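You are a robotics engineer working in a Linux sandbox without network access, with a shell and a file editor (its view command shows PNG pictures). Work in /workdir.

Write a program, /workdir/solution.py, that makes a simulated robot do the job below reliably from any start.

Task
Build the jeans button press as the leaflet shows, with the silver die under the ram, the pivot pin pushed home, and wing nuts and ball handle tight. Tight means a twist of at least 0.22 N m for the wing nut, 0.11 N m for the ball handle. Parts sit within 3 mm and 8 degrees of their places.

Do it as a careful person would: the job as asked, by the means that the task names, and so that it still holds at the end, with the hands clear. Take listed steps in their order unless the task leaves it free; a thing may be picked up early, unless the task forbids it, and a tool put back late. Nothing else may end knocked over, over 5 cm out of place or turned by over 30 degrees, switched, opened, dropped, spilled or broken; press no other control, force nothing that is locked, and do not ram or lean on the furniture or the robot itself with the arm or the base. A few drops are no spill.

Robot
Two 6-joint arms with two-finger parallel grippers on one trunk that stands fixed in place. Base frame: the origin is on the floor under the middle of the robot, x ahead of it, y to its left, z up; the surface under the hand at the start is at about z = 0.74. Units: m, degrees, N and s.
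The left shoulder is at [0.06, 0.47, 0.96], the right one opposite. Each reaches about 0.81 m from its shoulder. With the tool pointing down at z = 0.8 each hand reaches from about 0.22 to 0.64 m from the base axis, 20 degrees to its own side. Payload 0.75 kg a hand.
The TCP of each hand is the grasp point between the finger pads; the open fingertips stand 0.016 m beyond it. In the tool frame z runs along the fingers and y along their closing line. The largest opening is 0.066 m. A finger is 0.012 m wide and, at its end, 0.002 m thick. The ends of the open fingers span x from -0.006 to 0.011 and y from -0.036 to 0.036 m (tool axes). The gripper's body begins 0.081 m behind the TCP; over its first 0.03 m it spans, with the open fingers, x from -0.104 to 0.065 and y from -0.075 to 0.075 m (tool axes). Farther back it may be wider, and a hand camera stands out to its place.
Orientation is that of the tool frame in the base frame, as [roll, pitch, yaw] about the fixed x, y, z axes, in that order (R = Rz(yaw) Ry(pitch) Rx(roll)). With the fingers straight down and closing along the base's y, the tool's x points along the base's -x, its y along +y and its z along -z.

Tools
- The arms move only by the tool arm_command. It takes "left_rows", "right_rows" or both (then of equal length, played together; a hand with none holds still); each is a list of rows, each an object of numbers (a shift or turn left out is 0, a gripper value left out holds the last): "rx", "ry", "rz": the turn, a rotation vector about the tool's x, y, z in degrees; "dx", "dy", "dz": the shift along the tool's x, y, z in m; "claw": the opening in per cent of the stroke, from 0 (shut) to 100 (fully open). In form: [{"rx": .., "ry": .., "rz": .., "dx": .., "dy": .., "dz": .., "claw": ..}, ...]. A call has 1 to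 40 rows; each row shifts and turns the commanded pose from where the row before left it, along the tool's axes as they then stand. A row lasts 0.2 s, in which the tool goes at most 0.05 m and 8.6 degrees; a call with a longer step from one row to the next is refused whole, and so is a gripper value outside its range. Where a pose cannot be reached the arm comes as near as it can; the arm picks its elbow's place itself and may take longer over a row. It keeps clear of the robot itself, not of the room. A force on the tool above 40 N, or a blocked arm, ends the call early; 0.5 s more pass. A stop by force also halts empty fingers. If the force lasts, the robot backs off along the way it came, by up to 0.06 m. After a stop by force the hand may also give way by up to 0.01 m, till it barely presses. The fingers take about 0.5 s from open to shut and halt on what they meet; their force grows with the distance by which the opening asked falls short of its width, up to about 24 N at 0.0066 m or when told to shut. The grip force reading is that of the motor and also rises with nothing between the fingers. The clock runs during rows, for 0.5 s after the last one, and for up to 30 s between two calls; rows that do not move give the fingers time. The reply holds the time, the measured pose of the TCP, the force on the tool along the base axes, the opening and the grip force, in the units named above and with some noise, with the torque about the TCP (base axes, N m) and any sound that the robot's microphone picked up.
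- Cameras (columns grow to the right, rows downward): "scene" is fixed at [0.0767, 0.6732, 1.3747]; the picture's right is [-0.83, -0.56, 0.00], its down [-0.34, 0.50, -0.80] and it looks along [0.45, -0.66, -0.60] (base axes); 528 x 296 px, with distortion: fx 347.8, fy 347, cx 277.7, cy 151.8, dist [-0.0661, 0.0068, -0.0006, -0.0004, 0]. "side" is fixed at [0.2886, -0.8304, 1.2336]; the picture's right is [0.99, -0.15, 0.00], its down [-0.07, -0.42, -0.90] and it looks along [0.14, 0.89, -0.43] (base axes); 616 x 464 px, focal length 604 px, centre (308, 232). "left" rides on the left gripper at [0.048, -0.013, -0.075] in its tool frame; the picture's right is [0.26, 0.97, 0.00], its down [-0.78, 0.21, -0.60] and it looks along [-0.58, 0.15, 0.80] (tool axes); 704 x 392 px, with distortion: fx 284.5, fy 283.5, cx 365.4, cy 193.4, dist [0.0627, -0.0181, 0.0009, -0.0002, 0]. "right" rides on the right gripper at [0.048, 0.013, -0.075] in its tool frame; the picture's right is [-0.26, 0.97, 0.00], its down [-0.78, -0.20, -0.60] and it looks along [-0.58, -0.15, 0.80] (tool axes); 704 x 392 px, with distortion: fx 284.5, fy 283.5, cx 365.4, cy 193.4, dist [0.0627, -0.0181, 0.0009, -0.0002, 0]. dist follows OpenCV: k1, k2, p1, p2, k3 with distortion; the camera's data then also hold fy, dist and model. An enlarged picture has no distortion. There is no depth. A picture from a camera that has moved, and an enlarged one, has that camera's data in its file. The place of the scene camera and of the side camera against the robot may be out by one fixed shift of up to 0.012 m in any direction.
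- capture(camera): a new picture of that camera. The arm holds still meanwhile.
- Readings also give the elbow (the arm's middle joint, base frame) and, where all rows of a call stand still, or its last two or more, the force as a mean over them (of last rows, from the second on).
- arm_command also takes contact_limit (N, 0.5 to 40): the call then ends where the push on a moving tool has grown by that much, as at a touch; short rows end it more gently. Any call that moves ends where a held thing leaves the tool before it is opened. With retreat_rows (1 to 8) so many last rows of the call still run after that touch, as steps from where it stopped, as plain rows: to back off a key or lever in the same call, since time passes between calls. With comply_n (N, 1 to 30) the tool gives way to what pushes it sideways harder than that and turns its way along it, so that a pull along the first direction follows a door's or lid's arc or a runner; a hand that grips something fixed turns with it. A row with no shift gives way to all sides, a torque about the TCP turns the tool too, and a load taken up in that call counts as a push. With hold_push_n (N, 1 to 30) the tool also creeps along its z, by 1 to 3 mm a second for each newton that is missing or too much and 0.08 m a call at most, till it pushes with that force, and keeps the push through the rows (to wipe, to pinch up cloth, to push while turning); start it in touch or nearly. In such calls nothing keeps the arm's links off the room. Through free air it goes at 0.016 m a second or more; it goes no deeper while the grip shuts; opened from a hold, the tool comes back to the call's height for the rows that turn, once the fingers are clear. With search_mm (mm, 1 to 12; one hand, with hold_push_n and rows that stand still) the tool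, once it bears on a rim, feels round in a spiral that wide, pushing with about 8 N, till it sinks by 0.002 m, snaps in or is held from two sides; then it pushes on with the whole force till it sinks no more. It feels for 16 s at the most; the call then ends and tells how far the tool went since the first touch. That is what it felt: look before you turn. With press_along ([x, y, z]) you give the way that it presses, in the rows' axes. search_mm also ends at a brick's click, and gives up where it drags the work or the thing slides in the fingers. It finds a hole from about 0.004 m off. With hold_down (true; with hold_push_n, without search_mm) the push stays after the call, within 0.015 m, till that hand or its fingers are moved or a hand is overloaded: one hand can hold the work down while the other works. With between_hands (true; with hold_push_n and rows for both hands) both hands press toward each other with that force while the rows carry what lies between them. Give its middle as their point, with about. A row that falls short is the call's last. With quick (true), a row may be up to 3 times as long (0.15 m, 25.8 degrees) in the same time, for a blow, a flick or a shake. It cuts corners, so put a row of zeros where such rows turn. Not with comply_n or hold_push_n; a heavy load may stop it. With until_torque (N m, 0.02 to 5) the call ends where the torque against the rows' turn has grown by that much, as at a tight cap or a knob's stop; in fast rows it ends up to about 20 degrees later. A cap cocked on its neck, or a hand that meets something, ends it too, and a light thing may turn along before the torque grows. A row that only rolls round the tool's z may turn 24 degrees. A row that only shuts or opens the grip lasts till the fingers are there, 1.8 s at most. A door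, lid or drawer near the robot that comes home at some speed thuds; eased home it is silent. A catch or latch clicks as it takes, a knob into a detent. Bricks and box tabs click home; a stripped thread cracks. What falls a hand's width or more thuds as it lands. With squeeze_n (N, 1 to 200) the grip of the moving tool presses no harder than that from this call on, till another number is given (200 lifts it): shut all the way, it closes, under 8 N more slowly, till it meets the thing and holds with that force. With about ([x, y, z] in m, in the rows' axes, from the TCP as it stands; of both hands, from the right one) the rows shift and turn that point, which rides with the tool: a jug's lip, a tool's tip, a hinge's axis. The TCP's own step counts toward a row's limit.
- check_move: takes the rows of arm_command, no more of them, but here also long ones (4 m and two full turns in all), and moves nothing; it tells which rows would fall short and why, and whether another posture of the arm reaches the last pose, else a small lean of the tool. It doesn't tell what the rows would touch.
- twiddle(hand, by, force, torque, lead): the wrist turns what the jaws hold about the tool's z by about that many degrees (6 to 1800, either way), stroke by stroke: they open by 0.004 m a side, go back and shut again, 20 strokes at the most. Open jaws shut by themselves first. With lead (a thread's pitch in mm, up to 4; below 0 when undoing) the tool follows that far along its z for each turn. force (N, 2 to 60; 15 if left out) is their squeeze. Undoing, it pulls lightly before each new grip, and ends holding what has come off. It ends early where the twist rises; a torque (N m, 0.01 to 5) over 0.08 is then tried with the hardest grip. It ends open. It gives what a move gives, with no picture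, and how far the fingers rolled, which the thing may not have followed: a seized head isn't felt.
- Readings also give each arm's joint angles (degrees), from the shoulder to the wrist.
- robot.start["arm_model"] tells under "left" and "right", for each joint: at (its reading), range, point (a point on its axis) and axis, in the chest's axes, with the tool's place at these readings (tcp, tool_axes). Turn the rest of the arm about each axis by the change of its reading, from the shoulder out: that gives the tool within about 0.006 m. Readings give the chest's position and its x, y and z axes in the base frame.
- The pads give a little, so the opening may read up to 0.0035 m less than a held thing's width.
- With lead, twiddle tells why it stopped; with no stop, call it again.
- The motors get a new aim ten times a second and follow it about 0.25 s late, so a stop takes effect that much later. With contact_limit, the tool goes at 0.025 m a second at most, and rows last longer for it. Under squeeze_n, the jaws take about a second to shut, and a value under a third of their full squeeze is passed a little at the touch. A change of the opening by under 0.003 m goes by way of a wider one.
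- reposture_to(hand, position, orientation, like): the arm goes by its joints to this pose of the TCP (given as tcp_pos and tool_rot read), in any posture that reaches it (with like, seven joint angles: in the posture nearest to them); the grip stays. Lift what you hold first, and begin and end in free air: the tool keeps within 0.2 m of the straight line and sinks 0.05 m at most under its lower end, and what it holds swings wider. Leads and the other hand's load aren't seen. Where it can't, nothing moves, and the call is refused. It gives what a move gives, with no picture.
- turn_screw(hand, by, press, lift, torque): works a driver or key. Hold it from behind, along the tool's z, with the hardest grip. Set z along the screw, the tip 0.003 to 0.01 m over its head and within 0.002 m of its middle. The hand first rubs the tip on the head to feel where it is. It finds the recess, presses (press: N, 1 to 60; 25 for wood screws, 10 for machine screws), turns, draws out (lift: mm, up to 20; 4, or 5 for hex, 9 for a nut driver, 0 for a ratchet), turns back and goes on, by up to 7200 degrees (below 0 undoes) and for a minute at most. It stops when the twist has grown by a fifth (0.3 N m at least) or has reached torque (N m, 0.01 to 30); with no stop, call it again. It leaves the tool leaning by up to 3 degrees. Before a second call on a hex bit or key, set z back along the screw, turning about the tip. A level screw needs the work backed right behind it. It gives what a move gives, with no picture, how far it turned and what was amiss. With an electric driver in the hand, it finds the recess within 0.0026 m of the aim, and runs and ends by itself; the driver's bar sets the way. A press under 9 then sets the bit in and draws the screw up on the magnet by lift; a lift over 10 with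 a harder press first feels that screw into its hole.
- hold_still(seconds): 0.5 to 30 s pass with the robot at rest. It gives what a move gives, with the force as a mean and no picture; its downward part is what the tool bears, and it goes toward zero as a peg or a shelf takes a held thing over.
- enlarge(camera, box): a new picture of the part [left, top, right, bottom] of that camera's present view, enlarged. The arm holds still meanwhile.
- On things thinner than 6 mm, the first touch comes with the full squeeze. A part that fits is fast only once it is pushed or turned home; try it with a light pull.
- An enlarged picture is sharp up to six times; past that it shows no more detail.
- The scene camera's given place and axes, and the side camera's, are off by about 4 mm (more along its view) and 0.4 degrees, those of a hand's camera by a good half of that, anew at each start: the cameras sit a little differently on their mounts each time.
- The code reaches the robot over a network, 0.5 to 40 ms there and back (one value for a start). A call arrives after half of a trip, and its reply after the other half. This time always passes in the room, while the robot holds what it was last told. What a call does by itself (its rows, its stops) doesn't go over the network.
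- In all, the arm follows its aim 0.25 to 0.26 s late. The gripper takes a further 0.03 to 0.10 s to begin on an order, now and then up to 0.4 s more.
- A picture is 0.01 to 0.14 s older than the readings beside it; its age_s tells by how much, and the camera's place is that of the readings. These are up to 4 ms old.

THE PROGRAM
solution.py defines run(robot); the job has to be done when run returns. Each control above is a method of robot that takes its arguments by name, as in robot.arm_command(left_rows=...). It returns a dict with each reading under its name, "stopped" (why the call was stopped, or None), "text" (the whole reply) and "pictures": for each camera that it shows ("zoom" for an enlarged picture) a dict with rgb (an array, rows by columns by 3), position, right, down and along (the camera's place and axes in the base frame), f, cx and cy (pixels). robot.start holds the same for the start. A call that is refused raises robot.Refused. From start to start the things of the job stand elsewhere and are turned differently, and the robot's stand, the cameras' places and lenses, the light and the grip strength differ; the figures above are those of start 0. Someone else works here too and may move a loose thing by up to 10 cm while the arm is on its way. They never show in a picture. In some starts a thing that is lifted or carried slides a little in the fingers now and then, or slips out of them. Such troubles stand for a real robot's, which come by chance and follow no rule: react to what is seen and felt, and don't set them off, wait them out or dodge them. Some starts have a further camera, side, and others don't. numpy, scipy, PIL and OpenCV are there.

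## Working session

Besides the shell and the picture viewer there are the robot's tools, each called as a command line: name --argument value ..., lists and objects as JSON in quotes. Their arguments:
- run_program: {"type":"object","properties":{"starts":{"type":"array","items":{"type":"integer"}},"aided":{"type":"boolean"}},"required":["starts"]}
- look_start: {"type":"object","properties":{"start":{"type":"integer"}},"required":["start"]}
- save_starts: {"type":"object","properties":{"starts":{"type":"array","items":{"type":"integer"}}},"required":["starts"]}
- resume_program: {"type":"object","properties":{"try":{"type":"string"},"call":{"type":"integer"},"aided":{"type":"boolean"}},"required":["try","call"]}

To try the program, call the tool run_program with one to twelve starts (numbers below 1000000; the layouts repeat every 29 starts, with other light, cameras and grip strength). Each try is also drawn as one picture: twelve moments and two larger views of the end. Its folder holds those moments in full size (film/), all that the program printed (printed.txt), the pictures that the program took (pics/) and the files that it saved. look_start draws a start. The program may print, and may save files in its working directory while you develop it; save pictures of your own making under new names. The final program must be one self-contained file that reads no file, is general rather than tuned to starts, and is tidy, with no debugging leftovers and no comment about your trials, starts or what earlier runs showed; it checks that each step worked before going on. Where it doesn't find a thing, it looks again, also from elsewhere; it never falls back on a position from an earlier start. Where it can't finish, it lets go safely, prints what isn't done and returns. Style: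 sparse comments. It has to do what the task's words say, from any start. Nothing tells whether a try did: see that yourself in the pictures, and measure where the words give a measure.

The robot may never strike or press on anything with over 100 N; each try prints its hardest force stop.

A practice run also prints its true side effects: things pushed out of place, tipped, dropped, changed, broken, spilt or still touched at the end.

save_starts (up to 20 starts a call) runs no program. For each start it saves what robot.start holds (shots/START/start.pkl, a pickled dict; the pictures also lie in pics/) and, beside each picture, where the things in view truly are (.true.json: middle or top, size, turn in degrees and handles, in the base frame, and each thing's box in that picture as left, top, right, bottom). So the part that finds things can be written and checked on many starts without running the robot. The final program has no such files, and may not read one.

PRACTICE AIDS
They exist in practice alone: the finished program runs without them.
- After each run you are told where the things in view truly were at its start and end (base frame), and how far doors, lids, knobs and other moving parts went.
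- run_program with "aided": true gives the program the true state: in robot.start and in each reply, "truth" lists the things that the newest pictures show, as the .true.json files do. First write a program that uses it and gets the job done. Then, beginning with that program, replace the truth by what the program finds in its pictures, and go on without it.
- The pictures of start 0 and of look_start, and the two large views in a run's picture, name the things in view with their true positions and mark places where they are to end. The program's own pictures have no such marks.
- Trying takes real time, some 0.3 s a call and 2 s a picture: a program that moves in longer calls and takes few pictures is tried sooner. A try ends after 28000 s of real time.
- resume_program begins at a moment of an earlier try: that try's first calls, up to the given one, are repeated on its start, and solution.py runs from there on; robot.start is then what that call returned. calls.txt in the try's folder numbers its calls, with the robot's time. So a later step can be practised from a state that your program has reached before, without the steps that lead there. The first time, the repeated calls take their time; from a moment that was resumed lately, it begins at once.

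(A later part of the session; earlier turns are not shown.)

```bash
cd /workdir; cat src/scene.py src/fit.py; cat tools.py
```

```text
X, Y, Z = (1, 0, 0), (0, 1, 0), (0, 0, 1)
# Where a part is gripped: centre, closing axis, width, how far the fingertips reach past the centre (mm), and a price.
GRIPS = {
    'frame': [((28, 0, 134), X, 27.4, 13, 0), ((22, 0, 134), Y, 26, 13, 0.4)],
    'washer': [((0, 0, 1), Y, 18, 3.5, 0), ((0, 0, 1), Y, 18, 0.5, 3)],
    'wing nut': [((0, 0, 12.5), X, 33.6, 5, 0), ((0, 0, 7), Y, 14, 3, 0), ((0, 0, 7), (1, 2, 0), 14, 3, 2), ((0, 0, 7), (-1, 2, 0), 14, 3, 2)],
    'silver die': [((0, 0, 19.5), Y, 22, 5, 0)],
    'brass die': [((0, 0, 19.5), Y, 18, 5, 0)],
    'black die': [((0, 0, 19.5), Y, 18, 5, 0)],
    'spring': [((0, 0, 17), Y, 18.4, 5, 0)],
    'ram': [((0, 0, 80), Y, 22, 6, 0)],
    'lever': [((10, 0, 12), Y, 11.6, 5.5, 0), ((10, 0, 9.3), Z, 18.6, 3, 1)],
    'pin': [((0, 0, 41), Y, 17, 4.5, 0)],
    'ball': [((0, 0, 21.5), Y, 32, 7, 0)],
}
# The ways a part can rest on the table, as turns about its x and y (degrees).
RESTS = {
    'frame': [(0, 0), (85, 0), (-85, 0)],
    'washer': [(0, 0)],
    'wing nut': [(0, 0), (121, 0), (180, 0)],
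    'silver die': [(0, 0), (0, 90), (0, 180)],
    'brass die': [(0, 0), (0, 90), (0, 180)],
    'black die': [(0, 0), (0, 90), (0, 180)],
    'spring': [(0, 0), (0, 90)],
    'ram': [(0, 0), (0, 86), (0, 180)],
    'lever': [(0, 0), (90, 0), (-90, 0)],
    'pin': [(90, 0), (180, 0)],
    'ball': [(0, 0), (0, 69), (0, 180)],
}
# The ways a part may be put down between two grips, and their prices.
PAUSES = {
    'frame': [((0, 0), 0)], 'washer': [((0, 0), 3)], 'wing nut': [((0, 0), 0), ((121, 0), 3), ((22, 0), 2)],
    'silver die': [((0, 0), 1), ((0, 90), 1)], 'brass die': [((0, 0), 1), ((0, 90), 1)], 'black die': [((0, 0), 1), ((0, 90), 1)],
    'spring': [((0, 0), 0), ((0, 90), 2)], 'ram': [((0, 86), 0)], 'lever': [((0, 0), 0), ((90, 0), 2), ((-90, 0), 2)],
    'pin': [((90, 0), 0)], 'ball': [((0, 0), 0), ((0, 69), 3)],
}
# Patches of the board (cm from its middle), in each of which the freest spot is a place to put things down.
CELLS = (((-17, -14, -11), (-8, -4, 0, 4), (7, 9, 11), (13, 15)),
         ((-29, -26, -23), (-20, -17, -14), (-11, -8, -5), (-2, 0, 2), (5, 8, 11), (14, 17, 20), (23, 26, 29)))
SPINS = {'frame': 1, 'lever': 1, 'wing nut': 2}
LIFT = 0.03


def lattice(centre, half, step, z=BOARD_Z):
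    xs, ys = (np.arange(-h, h + step / 2, step) + c for c, h in zip(centre, np.broadcast_to(half, 2)))
    return np.stack(np.meshgrid(xs, ys, z, indexing='ij'), -1).reshape(-1, 3)


class Part:
    def __init__(self, kind, T=None):
        self.kind, self.shape, self.T = kind, SHAPES[kind], T
        self.built = self.doubtful = False
        self.seat, self.failed, self.forks, self.turns = None, [], [], 0.0

    @property
    def centre(self):
        return apply(self.T, self.shape.middle)


class Scene:
    def __init__(self):
        self.board, self.holders, self.base = Part('board'), Part('holders'), Part('base')
        self.parts = [Part(kind) for kind in ('frame', 'washer', 'washer', 'wing nut', 'wing nut', 'silver die', 'brass die',
                                              'black die', 'spring', 'ram', 'lever', 'pin', 'ball')]
        self.frame, self.lever = self.parts[0], self.parts[10]

    def things(self, *but):
        return [p for p in [self.holders, self.base] + self.parts if p.T is not None and p not in but]

    def points(self, *but):
        """Points all over the things; till the frame is found, also wherever its top may be."""
        P = np.vstack([apply(p.T, p.shape.skin) for p in self.things(*but)])
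        if self.frame.T is None:
            P = np.vstack([P, lattice(self.board.T[:2, 3], (0.2, 0.46), 0.02, BOARD_Z + 0.17)])
        return P[P[:, 2] > BOARD_Z + 0.001]

    def move(self, target, T):
        """Gives a thing a new pose, and takes along what is built on it."""
        change, target.T = T @ inv(target.T), T
        for part in self.parts:
            if part.built and part.seat.target is target:
                self.move(part, change @ part.T)

    def hidden(self, point, eye):
        return any(p.shape.hides(apply(inv(p.T), [point]), apply(inv(p.T), eye))[0] for p in self.things())

    def level(self, P, rim=0.0):
        on_board = np.all(np.abs(P[..., :2] - self.board.T[:2, 3]) < np.add((0.21, 0.34), rim), -1)
        return np.where(on_board, BOARD_Z, TABLE_Z)

    def support(self, P):
        """The height of what a thing at these places would lie on."""
        z = self.level(P)
        for part in [self.holders, self.base] + [self.frame] * self.frame.built:
            local = np.abs(apply(inv(part.T), P)[..., None, :2] - part.shape.decks[:, :2]) < part.shape.decks[:, 2:4]
            z = np.maximum(z, (local.all(-1) * (part.T[2, 3] + part.shape.decks[:, 4])).max(-1))
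        return z

    def lattice(self, centre, half, step):
        places = lattice(centre, half, step)
        places[:, 2] = self.support(places)
        return places

    def room(self, P):
        """The least gap between these points and the table, the leaflet behind the board, and the robot's stand."""
        leaflet = self.board.T[0, 3] + 0.222 + 0.45 * (P[:, 2] - TABLE_Z) - P[:, 0]
        return min((P[:, 2] - self.level(P, 0.002)).min(), leaflet.min(), np.maximum(P[:, 0] - 0.205, P[:, 2] - 0.86).min())

    def rest(self, kind, way, yaw, place, lean=True):
        """The pose of a part that rests with its middle over this place; over an edge it leans."""
        shape, R = SHAPES[kind], rot_z(yaw) @ rot(np.radians([*way, 0]))
        x, y = np.asarray(place)[:2] - (R @ shape.middle)[:2]
        T = pose(R, [x, y, self.support(np.r_[place[:2], BOARD_Z]) - (shape.corners @ R[2]).min()])
        if lean and kind in MASS:
            P, centre = apply(T, shape.skin), apply(T, MASS[kind][1])
            P = P[P[:, 2] < P[:, 2].min() + 0.001]
            if np.ptp(self.support(P)) > 0.001:
                A = np.column_stack([np.ones(len(P)), np.cross(P - centre, UP)[:, :2]])
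                rise, a, b = linprog([1, 0, 0], -A, P[:, 2] - self.support(P), bounds=[(None, None), (-0.2, 0.2), (-0.2, 0.2)]).x
                T = shifted(turned(T, np.r_[centre[:2], P[:, 2].min()], (a, b, 0)), UP * rise)
        return T


class Space:
    """The free room for one arm, among the given points."""

    def __init__(self, scene, arm, points):
        self.scene, self.arm, self.points = scene, arm, points
        self.high = points[points[:, 2] > 0.82]
        self.palm = palm(-arm.sign)

    def gap(self, T, opening, held=None):
        local = apply(inv(T), self.points)
        local = local[(np.abs(local - (-0.02, 0, -0.11)) < (0.115, 0.1, 0.155)).all(1)]
        gap = 0.025
        for shape, spare, near in ((fingers(round(opening * 1000)), 0, (local[:, 2] > -0.1) & (np.abs(local[:, 0]) < 0.055)),
                                   (self.palm, 0.005, local[:, 2] < -0.045)):
            gap = min(gap, self.scene.room(apply(T, shape.corners)) - spare)
            if near.any():
                gap = min(gap, shape.gap(local[near]).min() - spare)
        if held is not None:
            gap = min(gap, self.gap_of(held[0], T @ held[1]))
        return gap

    def gap_of(self, shape, T, table=True):
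        local = apply(inv(T), self.points)
        local = local[np.abs(local - shape.middle).max(1) < shape.radius + 0.02]
        return min(self.scene.room(apply(T, shape.corners)) if table else 1, shape.gap(local).min() if len(local) else 1)

    def forearm(self, q):
        elbow, wrist = apply(self.arm.stand, self.arm.chain.frames(q)[2][2:4])
        if not len(self.high):
            return 1.0
        share = np.clip((self.high - elbow) @ (wrist - elbow) / 0.09, 0, 1)
        return np.linalg.norm(self.high - elbow - share[:, None] * (wrist - elbow), axis=1).min() - 0.045

    def route(self, start, goal, opening, held=None, margin=0.018):
        """Joint waypoints that keep clear of everything, or None."""
        arm = self.arm

        def gap(q):
            return min(self.gap(arm.fk(q), opening, held), self.forearm(q))

        ends = [(arm.fk(q), min(gap(q), 0.004) - 0.0015) for q in (start, goal)]

        def free(q):
            T = arm.fk(q)
            need = min([margin] + [least + 7 * margin * np.linalg.norm(T[:3, 3] - E[:3, 3]) for E, least in ends])
            return T[0, 3] > 0.17 and T[1, 3] * arm.sign > -0.36 and gap(q) >= need

        def clear(a, b):
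            count = 2 + int(np.abs(b - a) @ (0.7, 0.7, 0.5, 0.25, 0.25, 0.12) / 0.012)
            return all(free(a + (b - a) * k / count) for k in sorted(range(1, count + 1), key=lambda k: -(k & -k)))

        def exits(q):
            T, found = arm.fk(q), []
            ways = [UP, -T[:3, 2]] + [unit(v * (1, 1, 0)) for v in (-T[:3, 2], T[:3, 3] - self.scene.base.centre)]
            for far, way in [(0, UP)] + list(itertools.product((0.04, 0.09), ways)):
                out = arm.ik(shifted(T, way * far), q)
                if out is None or np.abs(out - q).max() > 0.7 or (far and not clear(q, out)):
                    continue
                path = [out] if far else []
                found.append((far, path))
                for k in range(1, 5):
                    higher = out - np.radians([0, 7, 0, 0, 0, 0])
                    if not clear(out, higher):
                        break
                    out = higher
                    found.append((far + 0.06 * k + 0.01, path + [out]))
            return found

        if clear(start, goal):
            return [goal]
        pairs = sorted(itertools.product(exits(start), exits(goal)), key=lambda p: p[0][0] + p[1][0])
        for (_, out), (_, home) in pairs[:60] + pairs[60::5]:
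            if clear((out or [start])[-1], (home or [goal])[-1]):
                return out + home[::-1] + [goal]
        return self.route(start, goal, opening, held, margin / 2) if margin > 0.005 else None

    def carry(self, start, goal, hold, G):
        """Joint waypoints that bear the frame upright and spare the shoulder, or None."""
        arm, held = self.arm, ('frame', G)
        A, B = arm.fk(start), arm.fk(goal)
        M = B[:3, :3] @ A[:3, :3].T
        yaw = math.atan2(M[1, 0] - M[0, 1], M[0, 0] + M[1, 1])
        ends = [(T, min(self.gap(T, hold.width, (SHAPES['frame'], G)), 0.004) - 0.002) for T in (A, B)]

        def follow(lift, turn):
            up = np.array([0, 0, -lift * DEG])
            limbs, path = [start[:3], start[:3] + up, goal[:3] + up, goal[:3]], [start]
            for leg in range(3):
                count = 1 + int(max(np.abs(limbs[leg + 1] - limbs[leg]).max() / 0.03, (leg == 1) * abs(turn) / 0.07))
                for share in np.arange(1, count + 1) / count:
                    done = np.clip(leg - 1 + share, 0, 1)
                    R = rot_z(turn * done) @ between(A, pose(rot_z(-yaw)) @ B, done)[:3, :3]
                    q = arm.turned_to(limbs[leg] + (limbs[leg + 1] - limbs[leg]) * share, R, path[-1])
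                    if q is None or np.abs(q - path[-1]).max() > 0.35:
                        return None
                    if q[1] < min(start[1] - 0.005, path[-1][1] - 1e-6) and arm.toil(q, held) > 0.97:
                        return None
                    path.append(q)
            return path[1:] if np.abs(path[-1] - goal).max() < 0.01 else None

        def free(q, margin):
            T = arm.fk(q)
            need = min([margin] + [least + 12 * margin * np.linalg.norm(T[:3, 3] - E[:3, 3]) for E, least in ends])
            return min(self.gap(T, hold.width, (SHAPES['frame'], G)), self.forearm(q)) >= need

        paths = [follow(lift, turn) for lift in (0, 4, 8, 12, 17, 23) for turn in (yaw, yaw - math.copysign(2 * math.pi, yaw))]
        return next((path for margin in (0.024, 0.012) for path in paths[2:] + paths[:2] if path and all(free(q, margin) for q in path)), None)


def edge_points(view, shape, T, blockers, count):
    """The shape's visible edges: points in the world, their pixels, and unit normals in the picture."""
    eye = view.T[:3, 3]
    P, along = shape.outline(apply(inv(T), eye), count * (8 if shape.radius > 0.06 else 1))
    P, along = apply(T, P), along @ T[:3, :3].T
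    px = view.project(P)
    keep = view.inside(px, 3) & ((P - eye) @ view.T[:3, 2] > 0.02)
    keep &= np.diff(np.floor(np.cumsum(keep) * min(1, count / (keep.sum() + 1e-9))), prepend=0) > 0
    for other, place, grow in [(shape, T, -0.0002)] + list(blockers) + view.blockers:
        if keep.any():
            back = inv(place)
            keep[keep] = ~other.hides(apply(back, P[keep]), apply(back, eye), grow)
    P, px = P[keep], px[keep]
    d = view.project(P + along[keep] * 1e-4) - px
    return P, px, d[:, ::-1] * [1, -1] / (np.linalg.norm(d, axis=1, keepdims=True) + 1e-9)


def edges_near(view, px, normal, reach, most=4):
    """Offsets along each normal at which the picture has an edge, and how clear these edges are."""
    coarse = max(1.0, reach / 14)
    step = 0.7 * coarse
    offsets = np.arange(-int(reach / step) - 2, int(reach / step) + 3) * step
    line = px[:, None] + offsets[:, None] * normal[:, None]
    side = (normal[:, ::-1] * [1, -1])[:, None] * 1.6 * coarse
    img = view.blurred(0.7 * coarse)
    one, two, three = (sample(img, line + k * side) for k in (-1, 0, 1))
    mean = (one + two + three) / 3
    level = np.sqrt(mean[:, 1:-1].mean(2) / 120 + 0.15)
    across = np.linalg.norm(mean[:, 2:] - mean[:, :-2], axis=2) / level
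    slant = np.linalg.norm(one - three, axis=2)[:, 1:-1] * (step / 1.6 / coarse) / level
    lo, mid, hi = across[:, :-2], across[:, 1:-1], across[:, 2:]
    clear = mid ** 2 / (mid ** 2 + 12 ** 2 + 12 * slant[:, 1:-1] ** 2) * ((mid > lo) & (mid >= hi))
    where = offsets[2:-2] + step * np.clip(0.5 * (lo - hi) / np.minimum(lo - 2 * mid + hi, -1e-6), -0.5, 0.5)
    clear = clear * view.inside(line[:, 2:-2], 1) * (0.5 + 0.5 * mid / (mid.max(1, keepdims=True) + 1e-6))
    best = np.argsort(-clear, axis=1)[:, :most]
    return np.take_along_axis(where, best, 1), np.take_along_axis(clear, best, 1)


def leeway(shift, turn, axes=np.eye(3)):
    """Information matrix of a pose known to so many mm and degrees along the given axes."""
    B = np.kron(np.eye(2), axes)
    return B @ np.diag(1 / np.r_[np.broadcast_to(shift, 3) * 1e-3, np.radians(np.broadcast_to(turn, 3))] ** 2) @ B.T


def fit_shape(views, shape, T, prior, reach=0.004, blockers=(), count=260, pivot=None, expected=None):
    """Moves T till the shape's edges lie on those in the pictures.

    Returns the pose, the share of the edges that were found, and how many were in view.
    """
    pivot = shape.middle if pivot is None else np.asarray(pivot, float)
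    expected = T if expected is None else expected
    share, total = 0.0, 0
    for span in (reach, reach * 0.6, max(reach * 0.25, 0.0006), 0.0005):
        centre = apply(T, pivot)
        rows = []
        for view in views:
            P, px, normal = edge_points(view, shape, T, blockers, count)
            if len(P) < 4:
                continue
            slope = np.column_stack([np.sum((view.project(P + e * 1e-5) - px) * normal, 1) for e in np.eye(3)]) * 1e5
            width = max(span * view.f[0] / np.linalg.norm(centre - view.T[:3, 3]), 2.0)
            rows.append((np.hstack([slope, np.cross(P - centre, slope)]), *edges_near(view, px, normal, width * 1.3),
                         np.full(len(P), width), np.full(len(P), max(0.7, 0.00015 * np.linalg.norm(slope, axis=1).mean()))))
        if not rows:
            return T, 0.0, 0
        J, where, clear, width, floor = (np.concatenate(column) for column in zip(*rows))
        off = np.r_[centre - apply(expected, pivot), rotvec(T[:3, :3] @ expected[:3, :3].T)]
        x = np.zeros(6)
        for part in (0.6, 0.5, 0.4, 0.3, 0.25, 0.2):
            sigma = np.maximum(width * part, floor)
            miss = where - (J @ x)[:, None]
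            like = clear * np.exp(-0.5 * (miss / sigma[:, None]) ** 2)
            like /= like.sum(1, keepdims=True) + 0.15
            w = like.sum(1) / (2.5 * floor * np.sqrt(sigma / floor)) ** 2
            pull = np.sum(like * miss, 1) / (like.sum(1) + 1e-9)
            x += np.linalg.solve((J.T * w) @ J + prior, J.T @ (w * pull) - prior @ (off + x))
        R = rot(x[3:])
        T = pose(R, centre + x[:3] - R @ centre) @ T
        miss = (where - (J @ x)[:, None]) / (1.6 * floor[:, None])
        share, total = float(np.mean(np.max(np.minimum(clear * 1.6, 1) * np.exp(-0.5 * miss ** 2), 1))), len(J)
    return T, share, total
import pickle,glob,json,sys,os
import numpy as np
from PIL import Image
def lib(*names,**consts):
    g=dict(consts)
    for n in names: exec(compile(open(n).read(),n,'exec'),g)
    g.update(consts)
    return g
def load_run(d):
    log=pickle.load(open(d+'/log.pkl','rb'))
    files=sorted([f for f in glob.glob(d+'/pics/*.png') if not os.path.basename(f).startswith('000')],key=lambda f:int(os.path.basename(f).split('_')[0]))
    files=files[len(files)-sum(len(e[3]['pictures']) for e in log[1:]):]
    out=[];k=0;last=log[0][3]
    for n,name,kw,r in log[1:]:
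        if 'left_tcp_pos' in r: last=r
        for cam,p in r['pictures'].items():
            p=dict(p); p['file']=files[k]; k+=1
            out.append(dict(n=n,cam=kw.get('camera',cam),zoom=cam=='zoom',pic=p,state=last))
    return log,out
def rgb(p):
    p=dict(p); p['rgb']=np.array(Image.open(p['file']).convert('RGB')); return p

class Fake:
    def __init__(self,start): self.start=start
def survey_views(g,d,upto=10**9):
    """arms and views of a run, with q of each picture"""
    log,out=load_run(d)
    start=dict(log[0][3]); start['pictures']={k:rgb(dict(p,file=f'{d}/pics/000_{k}.png')) for k,p in start['pictures'].items()}
    arms={s:g['Arm'](Fake(start),s) for s in ('left','right')}
    views=[]
    for o in out:
        if o['cam'] not in arms or o['n']>upto: continue
        a=arms[o['cam']]; a.take(o['state']); v=a._seen(rgb(o['pic'])); v.zoomed=o['zoom']; v.n=o['n']; views.append(v)
    truth={}
    for e in log:
        for t in e[3].get('truth',[]): truth.setdefault((t['name'],tuple(t['centre'])),t)
    return arms,views,list(truth.values()),start

def calibrated(g,s):
    c=pickle.load(open('tmp/cal9.pkl','rb'))[s]
    arms,views,truth,start=survey_views(g,f'runs/009_start{s}')
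    for a in arms.values(): a.errors=c['errors'][a.side].copy(); a.calibrated=True
    for v in views:
        v.T=v.arm.camera(v.q,v.told); v.blockers=[(v.fingers,v.arm.fk(v.q),0.0005)]
    seen=[]
    for t in truth:
        t=dict(t); t['centre']=np.array(t['centre'])+c['off']
        if not any(u['name']==t['name'] and np.linalg.norm(u['centre']-t['centre'])<.01 for u in seen): seen.append(t)
    return arms,views,seen,c['base'],start

def load35(g,s):
    c=pickle.load(open(f'tmp/cal35_{s}.pkl','rb'))
    arms,views,truth,start=survey_views(g,f'runs/035_start{s}')
    for k,a in arms.items():
        e,a.lens,a.bias,a.grey=c['arms'][k]; a.adopt(e)
    for v in views: v.arm.locate(v)
    sc=g['Scene'](); sc.board.T,sc.base.T,sc.frame.T,sc.parts[10].T=c['parts']; sc.holders.T=sc.board.T
    seen=[]
    for t in truth:
        t=dict(t); t['centre']=np.array(t['centre'])+c['off']
        if not any(u['name']==t['name'] and np.linalg.norm(u['centre']-t['centre'])<.01 for u in seen): seen.append(t)
    return arms,views,seen,sc
```

```bash
cd /workdir; cat src/find.py; cat f3.py; ls runs | tail -40 | tr '\n' ' '; ls runs/035_start5 runs/034_start1
```

```text
TINTS = {'frame': 'green', 'lever': 'red'}
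HUES = {'ball': 'dark', 'black die': 'black', 'brass die': 'brass', 'pin': 'brass'}
CORES = {'washer': (0, 0, 1), 'wing nut': (0, 0, 5), 'ram': (0, 0, 80), 'pin': (0, 0, 41), 'ball': (0, 0, 21)}
AREA = (0.22, 0.52)


def over(value, low, high):
    return np.clip((value - low) / (high - low), 0, 1)


def tints(rgb, grey):
    """How surely each pixel has each of the colours that tell things apart."""
    rgb = rgb.astype(np.float32) / grey
    level = rgb.mean(-1)
    r, g, b = np.moveaxis(rgb, -1, 0) / (level + 0.05)
    red = over(r - g, 0.7, 1.0)
    return {'green': over(np.minimum(g - r, 2 * (g - b)), 0.08, 0.2), 'red': red, 'brass': over(g - b, 0.55, 0.8) * (1 - red),
            'orange': over(r - b, 0.3, 0.7) * (1 - red), 'grey': 1 - over(np.abs(r - b), 0.12, 0.25),
            'black': 1 - over(level, 0.4, 0.55), 'dark': 1 - over(level, 0.65, 0.85)}


def tint_maps(views, tint):
    return [(view, cv2.GaussianBlur(tints(view.rgb, view.grey)[tint], (0, 0), 1.5), (view.rgb.max(2) > 45) & ~covered(view, view.blockers))
            for view in views]


def covered(view, things):
    """The pixels behind which these things lie."""
    mask = np.zeros((view.h, view.w), np.uint8)
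    for shape, T, _ in things:
        for solid in shape.solids:
            C = apply(inv(view.T) @ T, solid.corners)
            C = np.vstack([C[:, None] + (C - C[:, None]) * k / 8 for k in range(8)]).reshape(-1, 3) if C[:, 2].min() < 0.01 else C
            px = view.pixels(C[C[:, 2] >= 0.01])
            if len(px) > 2:
                cv2.fillConvexPoly(mask, cv2.convexHull(np.clip(px, -2e4, 2e4).astype(np.int32)), 1)
    return cv2.dilate(mask, np.ones((9, 9), np.uint8)) > 0


def shown(maps, P):
    """The mean of the maps over the views that show these points, and the number of those views."""
    total, seen = np.zeros(P.shape[:-1]), np.zeros(P.shape[:-1])
    for view, values, valid in maps:
        px = view.project(P)
        u, v = np.moveaxis(np.clip(np.round(px), 0, (view.w - 1, view.h - 1)).astype(int), -1, 0)
        valid = view.inside(px) & valid[v, u]
        total, seen = total + values[v, u] * valid, seen + valid
    return total / (seen + 0.2), seen


def vote(maps, inner, outer, places, yaws):
    """The place and turn at which the inner points show the maps' colour and the outer points do not."""
    shares = np.array([shown(maps, places[:, None] + np.vstack([inner, outer]) @ rot_z(yaw).T)[0] for yaw in yaws])
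    score = shares[..., :len(inner)].mean(2) - shares[..., len(inner):].mean(2)
    turn, place = np.unravel_index(score.argmax(), score.shape)
    return places[place], yaws[turn], score.max()


def border(x, y, z=0.0):
    """Points round a rectangle with these half sides."""
    return np.array([(x * a, y * b, z) for t in np.linspace(-1, 1, 9) for a, b in ((t, 1), (t, -1), (1, t), (-1, t))])


def spot_base(views):
    """Roughly where the base lies."""
    maps = tint_maps(views, 'orange')
    inner, outer = lattice((0, 0), (0.11, 0.044), 0.022, 0.02), np.vstack([border(0.145, 0.075, 0.01), border(0.17, 0.1)])
    place, yaw, score = vote(maps, inner, outer, lattice((0.48, 0), (0.16, 0.3), 0.02), np.radians(range(-180, 0, 30)))
    if score < 0.1:
        raise Setback('the base is not to be seen')
    inner = np.vstack([inner, border(0.122, 0.052, 0.002), border(0.122, 0.052, 0.02)])
    place, yaw, _ = vote(maps, inner, outer, lattice(place, 0.036, 0.004), yaw + np.radians(range(-15, 16, 3)))
    return pose(rot_z(yaw), place)


def find_base(views):
    fits, rough = [], spot_base(views)
    for x, y in ((0, 0), (0, 12), (0, -12), (14, 0), (-14, 0)):
        for turn in (0, math.pi):
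            T = fit_shape(views, SHAPES['base'], at(rough, x, y, 0, rot_z(turn)), leeway((8, 8, 0.1), (0.02, 0.02, 4)), 0.01)[0]
            fits.append(fit_shape(views, SHAPES['base'], T, leeway((3, 3, 0.1), (0.02, 0.02, 2)), 0.003))
        T, share, _ = max(fits, key=lambda fit: fit[1])
        note('base', T[:3, 3] * 1e3, (T - rough)[:3, 3] * 1e3, [round(f[1], 2) for f in fits])
        if share > 0.6:
            break
    if share < 0.42:
        raise Setback('the base is not to be seen')
    return T


def find_board(views, near):
    """The board, whose middle lies on a grid line one way and between two the other way."""
    places = lattice((np.round(near[:2] / GRID) + (0.5, 0)) * GRID, 0.12, GRID)
    return pose(None, vote(tint_maps(views, 'grey'), border(0.2, 0.33), border(0.22, 0.35, TABLE_Z - BOARD_Z), places, [0])[0])


def find_tinted(scene, views, part):
    """The pose of the frame or the lever, found by its colour, or None."""
    maps = tint_maps(views, TINTS[part.kind])
    cells = scene.lattice(scene.board.T[:2, 3], AREA, 0.006) + UP * 0.008
    cells = cells[shown(maps, cells)[0] > 0.65]
    if len(cells) < 8:
        return None
    maps = [entry for entry in maps if entry[0].inside(entry[0].project(cells), -60).any()]
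    views = [entry[0] for entry in maps]
    fits, blockers = [], [(other.shape, other.T, -0.0002) for other in scene.things(part)]
    for way in RESTS[part.kind]:
        lying = shifted(scene.rest(part.kind, way, 0, (0, 0), False), -UP * scene.support(np.zeros(3)))
        skin = apply(lying, part.shape.skin)
        inner, outer = skin[::len(skin) // 50], border(*(np.abs(skin[:, :2]).max(0) + 0.012))
        middle, heading, _ = vote(maps, inner, outer, scene.lattice(np.median(cells, 0), 0.06, 0.012), np.radians(range(0, 360, 12)))
        for turn in (0, math.pi):
            place, yaw, _ = vote(maps, inner, outer, scene.lattice(middle, 0.012, 0.003), heading + turn + np.radians(range(-9, 10, 3)))
            T = scene.rest(part.kind, way, yaw, place)
            for shift, reach in ((5, 0.01), (3, 0.005), (1.5, 0.002)):
                T, share, _ = fit_shape(views, part.shape, T, leeway((shift, shift, 0.6 * shift), 0.5 * shift), reach, blockers, 200)
            fits.append((share * shown(maps, apply(T, part.shape.skin[::9]))[0].mean() ** 2, share, T))
        note(part.kind, way, [np.round(f[:2], 2) * 100 for f in fits[-2:]])
        if max(fit[0] for fit in fits) > 0.5 or max(fit[1] for fit in fits) > 0.68:
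            break
    _, share, T = max(fits, key=lambda fit: fit[0])
    return T if share > 0.4 else None


def gradients(view):
    """The picture's colour gradient as a tensor, so that its strength across any direction can be read off."""
    img = view.blurred(1.0)
    gx, gy = (cv2.Sobel(img, -1, *order, ksize=3) / 8 for order in ((1, 0), (0, 1)))
    return np.dstack([(gx * gx).sum(2), (gx * gy).sum(2), (gy * gy).sum(2)]) / (img.mean(2, keepdims=True) / 120 + 0.15)


def edge_maps(view):
    """For eight directions: how clear an edge runs across that direction at or near each pixel."""
    xx, xy, yy = np.moveaxis(gradients(view), -1, 0)
    maps = []
    for angle in np.arange(8) * math.pi / 8:
        c, s = math.cos(angle), math.sin(angle)
        across = np.maximum(c * c * xx + 2 * c * s * xy + s * s * yy, 0)
        clear = across / (across + 60 + 8 * np.abs(xx + yy - across))
        maps.append(cv2.GaussianBlur(cv2.dilate(clear, np.ones((4, 4), np.uint8)), (0, 0), 1.5))
    return np.array(maps)


def clutter(scene, view):
    """How thickly edges of more than one direction lie that belong to nothing known, and where that can be told."""
    plain = copy.copy(view)
    plain.rgb, plain._blurred = cv2.morphologyEx(view.rgb, cv2.MORPH_OPEN, np.ones((3, 3), np.uint8)), {}
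    tensor = gradients(plain)
    power = tensor[..., 0] + tensor[..., 2] + 1e-6
    flat = [scene.board, scene.base, scene.holders] + [scene.frame] * scene.frame.built
    hidden = covered(view, view.blockers + [(part.shape, part.T, 0) for part in scene.things(*flat)])
    known = hidden.astype(np.uint8)
    for part in flat:
        for u, v in edge_points(view, part.shape, part.T, (), 900)[1].astype(int):
            cv2.circle(known, (u, v), 4, 1, -1)
    weight = over(np.sqrt(power), 4, 11) * (known == 0) / power
    xx, xy, yy = np.moveaxis(cv2.GaussianBlur(tensor * weight[..., None], (0, 0), 9), -1, 0)
    return xx + yy - np.hypot(xx - yy, 2 * xy), ~hidden


def clutter_spots(scene, views, heights):
    """Places at which the views agree that something unknown lies at these heights."""
    maps, spots = [(view, *clutter(scene, view)) for view in views], []
    cells = scene.lattice(scene.board.T[:2, 3], AREA, 0.004)
    for height in heights:
        level = shown(maps, cells + UP * height)[0].reshape(len(np.unique(cells[:, 0])), -1).astype(np.float32)
        peaks = np.flatnonzero((level == cv2.dilate(level, np.ones((7, 7), np.uint8))) & (level > 0.02))
        spots += [(cells[k], height) for k in peaks[np.argsort(-level.flat[peaks])][:24]]
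    return spots


class Search:
    """Finds small parts in enlarged pictures: their outlines are tried, in each way they can rest, wherever something lies."""

    def __init__(self, scene, views):
        self.scene, self.views = scene, views
        self.edges = functools.lru_cache(None)(edge_maps)
        self.colours = {tint: [(view, values, ~covered(view, view.blockers)) for view, values, _ in tint_maps(views, tint)] for tint in set(HUES.values())}

    def facing(self, point):
        """The views that show this point best."""
        things = [(part.shape, part.T, 0) for part in self.scene.things()]
        clear = [view for view in self.views if view.inside(view.project(point), 6) and not any(
            shape.hides(apply(inv(T), [point]), apply(inv(T), view.T[:3, 3]))[0] for shape, T, _ in view.blockers + things)]
        return sorted(clear, key=lambda view: np.linalg.norm(view.T[:3, 3] - point) + 0.1 * (not view.inside(view.project(point), 35)))[:5]

    def colour(self, tint, P, views):
        return shown([entry for entry in self.colours[tint] if entry[0] in views], P)[0].mean()

    def suits(self, kind, T, views):
        """Whether the colours there are those of the part."""
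        core = apply(T, np.add(CORES.get(kind, (0, 0, 17)), lattice((0, 0), 3, 3, (-3, 3))) / 1000)
        if kind in HUES:
            return self.colour(HUES[kind], core, views) > 0.42
        return (self.colour('black', core, views) < 0.75 or kind == 'spring') and (self.colour('brass', core, views) < 0.4 or kind == 'washer')

    def sweep(self, kind, way, spot, views):
        """The best match of the outline near the spot, and its pose."""
        shape, best = SHAPES[kind], (0, None)
        span = 0 if max(way) % 180 == 0 and kind != 'wing nut' else math.pi * (1 if max(way) % 180 == 0 or kind == 'spring' else 2)
        lying = self.scene.rest(kind, way, 0, spot, False)
        half = np.maximum(np.ptp(apply(lying, shape.corners), axis=0)[:2] / 2 + 0.002, 0.012)
        shifts = lattice((0, 0), half, 0.0025, 0)
        for yaw in np.arange(0, span + 1e-6, 0.0042 / half.max()):
            T, moves, total, count = turned(lying, spot, UP * yaw), shifts @ rot_z(yaw).T, 0, 25
            moves[:, 2] = self.scene.support(spot + moves) - spot[2]
            for view in views:
                P, _, normal = edge_points(view, shape, T, (), 50)
                px = np.clip(np.round(view.project(P + moves[:, None])), 0, (view.w - 1, view.h - 1)).astype(int)
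                sector = np.round(np.arctan2(normal[:, 1], normal[:, 0]) * 8 / math.pi).astype(int) % 8
                total, count = total + self.edges(view)[sector, px[..., 1], px[..., 0]].sum(1), count + len(P)
            if total.max() / count > best[0]:
                best = total.max() / count, shifted(T, moves[total.argmax()])
        return best

    def rate(self, kind, T):
        """Fits a part there; returns how much speaks for it, and its pose."""
        shape = SHAPES[kind]
        centre = apply(T, shape.middle)
        views = self.facing(centre + UP * 0.004)
        blockers = [(part.shape, part.T, 0.001 if part.shape.radius < 0.06 else -0.0002) for part in self.scene.things()]
        if not views or any(other.gap(apply(inv(U) @ T, shape.skin)).min() < -0.002 for other, U, _ in blockers):
            return -1, T
        tilt = 1.5 if kind in ('ram', 'pin') else 0.5
        T, share, count = fit_shape(views, shape, T, leeway((2, 2, 0.5), (tilt, tilt, 8)), 0.003, blockers, 120)
        chance = 0.25 if kind == 'spring' else 0.3
        return (share * count / (count + 20) - chance) * shape.radius ** 0.3 * 3 if self.suits(kind, T, views) else -1, T

    def matches(self, spot, height, kinds):
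        """What may lie at this spot, or stand there with its top at that height."""
        views, near = self.facing(spot + UP * height)[:3], lattice(spot, 0.012, 0.004, spot[2] + height)
        tinted = {tint: self.colour(tint, near, views) > 0.04 for tint in self.colours}
        found = [(*self.sweep(kind, way, spot, views), kind) for kind in kinds for way in RESTS[kind]
                 if views and tinted.get(HUES.get(kind), True) and (height < 0.05 or kind == 'ram' and way[1] != 86)]
        found = sorted((m for m in found if m[0] > 0.25 and self.suits(m[2], m[1], views)), key=lambda m: -m[0])
        stash(spot=(spot, height, 0, [(m[2], m[0]) for m in found]))
        return [(*self.rate(kind, T), kind) for _, T, kind in found[:6]]

    def find(self, parts):
        """Gives as many of these parts as can be found their poses, the surest first; returns the spots left unexplained."""
        options, tried, spots = [], [], []
        for heights, least in (((0.008,), 0.27), ((0.008, 0.08), 0.22), ((0.008, 0.08), 0.14)):
            kinds = {part.kind for part in parts if part.T is None}
            spots = clutter_spots(self.scene, self.views, heights) if kinds else []
            for spot, height in spots:
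                if all(np.linalg.norm(spot + UP * height - other) > 0.006 for other in tried):
                    tried.append(spot + UP * height)
                    options += self.matches(spot, height, kinds)
            while max([0] + [option[0] for option in options]) > least:
                options.sort(key=lambda option: option[0])
                before, T, kind = options.pop()
                part = next((part for part in parts if part.kind == kind and part.T is None), None)
                score, T = self.rate(kind, T) if part else (0, T)
                if score < before - 0.03:
                    options.append((score, T, kind))
                    continue
                centre = apply(T, part.shape.middle)
                rival = max([0] + [value for value, U, other in options if np.linalg.norm(apply(U, SHAPES[other].middle) - centre) < 0.025
                                   and (other != kind or abs(U[2, 2] - T[2, 2]) > 0.3 and kind != 'spring')])
                part.doubtful = score < max(0.2, rival + 0.05) or len(self.facing(centre + UP * 0.004)) < 2
                part.T = T
                note('found', kind, part.centre * 1e3, round(float(T[2, 2]), 2), score, 'rival', rival, 'DOUBT' * part.doubtful)
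        if all(part.T is not None for part in parts):
            return []
        return [spot for spot, _ in clutter_spots(self.scene, self.views, (0.008,))[:4]]


def fit_pin(view, P, blockers):
    """The pose of the pin that sticks in the fork, where it may droop, and the share of its edges found; P is its pose when home."""
    maps, shape = [(view, values, ~covered(view, view.blockers)) for _, values, _ in tint_maps([view], 'brass')], SHAPES['pin']
    head, beyond = (lattice((0, 0), 0.005, 0.005, heights) for heights in ((0.033, 0.038, 0.043, 0.048), (0.06, 0.064)))
    mouth, poses = apply(P, (0, 0, 0.031)), []
    for short, droop, yaw in itertools.product(range(0, 28, 2), (0, 5, 10), (0, -7, 7)):
        if max(droop, abs(yaw)) <= 2 + short / 2:
            poses.append(turned(at(P, 0, 0, short), mouth, (np.cross(UP, P[:3, 2]) * droop + UP * yaw) * DEG))
    poses.sort(key=lambda T: shown(maps, apply(T, beyond))[0].mean() / 2 - shown(maps, apply(T, head))[0].mean())
    prior, fits = leeway((1.5, 1.5, 3), (3, 3, 10), P[:3, :3]), []
    for T, spin in itertools.product(poses[:12], range(0, 60, 15)):
        T, share, count = fit_shape([view], shape, T @ pose(rot_z(spin * DEG)), prior, 0.003, blockers, 160, (0, 0, 0.041))
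        fits.append((share * count / (count + 10) * over(shown(maps, apply(T, head))[0].mean(), 0.1, 0.4), T))
    return max(fits, key=lambda fit: fit[0])[::-1]
from tools import *
import time
np.set_printoptions(precision=1,suppress=True,legacy='1.25')
V=os.environ.get('V')
NOTES=[]
def note(*a): NOTES.append(a)
ST={}; SP=[]
def stash(**k):
    ST.update(k)
    if 'spot' in k: SP.append(k['spot'])
g=lib(*[f'src/{n}.py' for n in 'kin cam shapes fit arm scene plan find'.split()],note=note,stash=stash); globals().update(g)
NAMES = {'press frame': 'frame', 'button die': 'silver die', 'rivet die': 'brass die', 'eyelet die': 'black die', 'return spring': 'spring', 'press ram': 'ram', 'press lever': 'lever', 'pivot pin': 'pin', 'ball handle': 'ball', 'washer': 'washer', 'wing nut': 'wing nut'}
for s in map(int,sys.argv[1:]):
    arms,views,truth,sc=load35(g,s); t=time.time(); NOTES.clear(); SP.clear()
    t1=time.time()
    Search(sc,[v for v in views if not v.dist.any()]).find([p for p in sc.parts if p.T is None])
    print('START',s,len(SP),round(t1-t,1),round(time.time()-t1,1))
    for t_ in truth:
        k=NAMES.get(t_['name'])
        if not k: continue
        ps=[p for p in sc.parts if p.kind==k and p.T is not None]
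        p=min(ps,key=lambda p:np.linalg.norm(p.centre-t_['centre']),default=None)
        d=p and (p.centre-t_['centre'])*1e3; tilt=p and np.degrees(np.arccos(np.clip(p.T[2,2],-1,1)))
        bad=p is None or np.linalg.norm(d)>2.5 or (k!='pin' and abs(tilt-t_['tilt'])>4)
        n=[n for n in NOTES if p and n[0]=='found' and np.allclose(n[2],p.centre*1e3)]
        if bad or V or (n and (n[0][3]<.2 or (n[0][5] and [o for o in n[0][5] if o[0]!=k and o[1]>n[0][3]-.05]))):
            print('  BAD' if bad else '   ok',k,d,p and round(tilt),t_['tilt'],n and (round(n[0][3],2),round(n[0][4],2),n[0][5]))
            if bad:
                for sp in SP:
                    if np.linalg.norm((sp[0]-t_['centre'])[:2])<.025: print('      spot',(sp[0]-t_['centre'])*1e3,sp[1],round(sp[2],2),[(a,round(b,2)) for a,b in sp[3][:3]])
021_start13 021_start2 021_start7 022_start0 023_start0 023_start13 023_start2 023_start7 024_start7 025_start2 026_start7 027_start2 028_start7 029_start2 030_start2 031_start7 032_start2 033_start7 034_start0 034_start1 034_start10 034_start12 034_start2 034_start3 034_start4 034_start6 035_start10 035_start11 035_start13 035_start14 035_start15 035_start17 035_start18 035_start5 035_start6 035_start7 035_start8 035_start9 036_start0 037_start0 runs/034_start1:
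calls.txt
film
film.png
log.pkl
notes.txt
pics
printed.txt
solution.py
stash.pkl
state_0.pkl
state_1.pkl
state_10.pkl
state_11.pkl
state_11in.pkl
state_12.pkl
state_12in.pkl
state_2.pkl
state_3in.pkl
state_5.pkl
state_6.pkl
state_7.pkl
state_8.pkl
state_9.pkl
state_survey.pkl

runs/035_start5:
calls.txt
film
film.png
log.pkl
notes.txt
pics
printed.txt
solution.py
stash.pkl
```

```bash
cd /workdir; cat src/kin.py; sed -n 1,75p src/cam.py
```

```text
import contextlib
import copy
import functools
import itertools
import math

import numpy as np
import cv2
from scipy.optimize import linprog
from scipy.spatial import ConvexHull, cKDTree
from scipy.spatial.transform import Rotation

UP = np.array([0.0, 0.0, 1.0])
DEG = math.pi / 180
BOARD_Z, TABLE_Z, GRID = 0.746, 0.740, 0.02
STROKE = 0.066


def unit(v):
    v = np.asarray(v, float)
    return v / max(np.linalg.norm(v), 1e-12)


def rot(v):
    return cv2.Rodrigues(np.asarray(v, float))[0]


def rotvec(R):
    return Rotation.from_matrix(R).as_rotvec()


def rot_y(a):
    c, s = math.cos(a), math.sin(a)
    return np.array([[c, 0, s], [0, 1, 0], [-s, 0, c]])


def rot_z(a):
    c, s = math.cos(a), math.sin(a)
    return np.array([[c, -s, 0], [s, c, 0], [0, 0, 1]])


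def pose(R=None, p=(0, 0, 0)):
    T = np.eye(4)
    if R is not None:
        T[:3, :3] = R
    T[:3, 3] = p
    return T


def inv(T):
    return pose(T[:3, :3].T, -T[:3, :3].T @ T[:3, 3])


def apply(T, P):
    return np.asarray(P, float) @ T[:3, :3].T + T[:3, 3]


def shifted(T, d):
    return pose(T[:3, :3], T[:3, 3] + np.asarray(d, float))


def at(T, x, y, z, R=None):
    return T @ pose(R, np.array([x, y, z]) / 1000)


def wrap(a):
    return (a + math.pi) % (2 * math.pi) - math.pi


def tool_axes(yaw, tilt, roll=0.0):
    """Fingers down, leaning by tilt so that they point toward yaw."""
    return rot_z(yaw) @ rot_y(math.pi - tilt) @ rot_z(roll)


def angle_between(A, B):
    return math.acos(max(-1.0, min(1.0, (np.sum(A[:3, :3] * B[:3, :3]) - 1) / 2)))


def between(A, B, share):
    return pose(A[:3, :3] @ rot(rotvec(A[:3, :3].T @ B[:3, :3]) * share), A[:3, 3] + (B[:3, 3] - A[:3, 3]) * share)


def turned(T, centre, turn):
    R = rot(turn)
    return pose(R, centre - R @ centre) @ T


def matched(T, other):
    """T, spun about its own z to be as like the other pose as it can."""
    M = T[:3, :3].T @ other[:3, :3]
    return T @ pose(rot_z(math.atan2(M[1, 0] - M[0, 1], M[0, 0] + M[1, 1])))


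class Chain:
    UPPER, FORE, HAND, CRANK = 0.3059, 0.300, 0.1997, 11.31 * DEG
    LOW = np.radians([-150, -95, 11.31, -172, -103, -173])
    HIGH = np.radians([150, 70, 170, 172, 124, 173])

    def __init__(self, shoulder):
        self.shoulder = np.asarray(shoulder, float)

    def frames(self, q):
        A = rot_z(q[0])
        elbow = self.shoulder + A @ rot_y(q[1] + self.CRANK)[:, 2] * self.UPPER
        F = A @ rot_y(q[1] + q[2])
        wrist = elbow + F[:, 2] * self.FORE
        G = F @ rot_z(q[3])
        R = G @ rot_y(q[4]) @ rot_z(q[5])
        axes = np.array([UP, A[:, 1], A[:, 1], F[:, 2], G[:, 1], R[:, 2]])
        points = np.array([self.shoulder, self.shoulder, elbow, wrist, wrist, wrist])
        return pose(R, wrist + R[:, 2] * self.HAND), axes, points

    def fk(self, q):
        return self.frames(q)[0]

    def solve(self, T, near=None):
        """Elbow-up joint angles for one pose or many, and the wrist's distance from the shoulder."""
        w = T[..., :3, 3] - T[..., :3, 2] * self.HAND - self.shoulder
        stretch = np.linalg.norm(w, axis=-1)
        a, b, d = self.UPPER, self.FORE, np.clip(stretch, 0.1, 0.605)
        lean = np.arctan2(np.hypot(w[..., 0], w[..., 1]), w[..., 2])
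        q0 = np.arctan2(w[..., 1], w[..., 0])
        q1 = lean - np.arccos((a * a + d * d - b * b) / (2 * a * d)) - self.CRANK
        q2 = np.pi - np.arccos((a * a + b * b - d * d) / (2 * a * b)) + self.CRANK
        c0, s0, c, s = (f(q)[..., None] for q in (q0, q1 + q2) for f in (np.cos, np.sin))
        out, side, up = c0 * T[..., 0, :3] + s0 * T[..., 1, :3], c0 * T[..., 1, :3] - s0 * T[..., 0, :3], T[..., 2, :3]
        under, along = c * out - s * up, s * out + c * up
        q3, q5 = np.arctan2(side[..., 2], under[..., 2]), np.arctan2(along[..., 1], -along[..., 0])
        q4 = np.arccos(np.clip(along[..., 2], -1, 1))
        flip = np.abs(q3 * 0.75 if near is None else wrap(q3 - near[3])) > np.pi / 2
        return np.stack([q0, q1, q2, wrap(q3 + np.pi * flip), q4 * (1 - 2 * flip), wrap(q5 + np.pi * flip)], -1), stretch


class View:
    """A picture with its lens; T takes camera coordinates to the world."""

    def __init__(self, pic):
        self.rgb = np.asarray(pic['rgb'])
        self.h, self.w = self.rgb.shape[:2]
        self.f = np.array([pic['f'], pic.get('fy', pic['f'])], float)
        self.c = np.array([pic['cx'], pic['cy']], float) - 0.5
        self.dist = np.array(pic.get('dist', [0] * 5), float)
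        u, _, vt = np.linalg.svd(np.column_stack([pic['right'], pic['down'], pic['along']]))
        self.told = pose(u @ vt, pic['position'])
        self.T = self.told.copy()
        self.blockers, self.grey = [], np.full(3, 110.0)
        self._blurred = {}

    def blurred(self, sigma):
        sigma = round(2 ** (round(2 * math.log2(sigma)) / 2), 2)
        if sigma not in self._blurred:
            self._blurred[sigma] = cv2.GaussianBlur(self.rgb.astype(np.float32), (0, 0), sigma)
        return self._blurred[sigma]

    def _warp(self, n):
        k1, k2, p1, p2, k3 = self.dist
        x, y = n[..., 0], n[..., 1]
        r = np.minimum(x * x + y * y, 2.6)
        g = 1 + r * (k1 + r * (k2 + r * k3))
        return np.stack([x * g + 2 * p1 * x * y + p2 * (r + 2 * x * x),
                         y * g + p1 * (r + 2 * y * y) + 2 * p2 * x * y], -1)

    def pixels(self, C):
        n = C[..., :2] / np.maximum(C[..., 2:], 1e-4)
        return (self._warp(n) if self.dist.any() else n) * self.f + self.c

    def project(self, P):
        return self.pixels((np.asarray(P, float) - self.T[:3, 3]) @ self.T[:3, :3])

    def normalised(self, px):
        d = (np.asarray(px, float) - self.c) / self.f
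        n = d
        for _ in range(8 if self.dist.any() else 0):
            n = n + d - self._warp(n)
        return np.concatenate([n, np.ones_like(n[..., :1])], -1)

    def on_level(self, px, z):
        d = self.normalised(px) @ self.T[:3, :3].T
        return self.T[:3, 3] + d * ((z - self.T[2, 3]) / np.minimum(d[..., 2:], -1e-6))

    def inside(self, px, margin=0):
        return ((px[..., 0] >= margin) & (px[..., 0] <= self.w - 1 - margin)
                & (px[..., 1] >= margin) & (px[..., 1] <= self.h - 1 - margin))


def sample(img, px):
    px = np.asarray(px, np.float32)
    flat = px.reshape(-1, 2)
    pad = -len(flat) % 256
    flat = np.concatenate([flat, np.zeros((pad, 2), np.float32)]).reshape(-1, 256, 2)
    if not len(flat):
        return np.zeros(px.shape[:-1] + img.shape[2:], img.dtype)
    out = cv2.remap(img, flat, None, cv2.INTER_LINEAR, borderMode=cv2.BORDER_REPLICATE)
    out = out.reshape((-1,) + img.shape[2:])
    return out[:len(out) - pad].reshape(px.shape[:-1] + img.shape[2:])


def grid_marks(view, sigma=1.0):
    """Points on thin pale lines over an even grey ground, and the lines' directions."""
    col = cv2.GaussianBlur(view.rgb.astype(np.float32), (0, 0), sigma)
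    g = np.log(col.mean(2) + 8)
    xx, yy = cv2.Sobel(g, -1, 2, 0, ksize=3) / 4, cv2.Sobel(g, -1, 0, 2, ksize=3) / 4
    xy = cv2.Sobel(g, -1, 1, 1, ksize=3) / 4
    strength = np.hypot((xx - yy) / 2, xy) - (xx + yy) / 2
    a, b = cv2.GaussianBlur((yy - xx) / 2, (0, 0), 2), cv2.GaussianBlur(-xy, (0, 0), 2)
    v, u = np.nonzero((strength > 0.008) & (np.hypot(a, b) > 0.0018))
```

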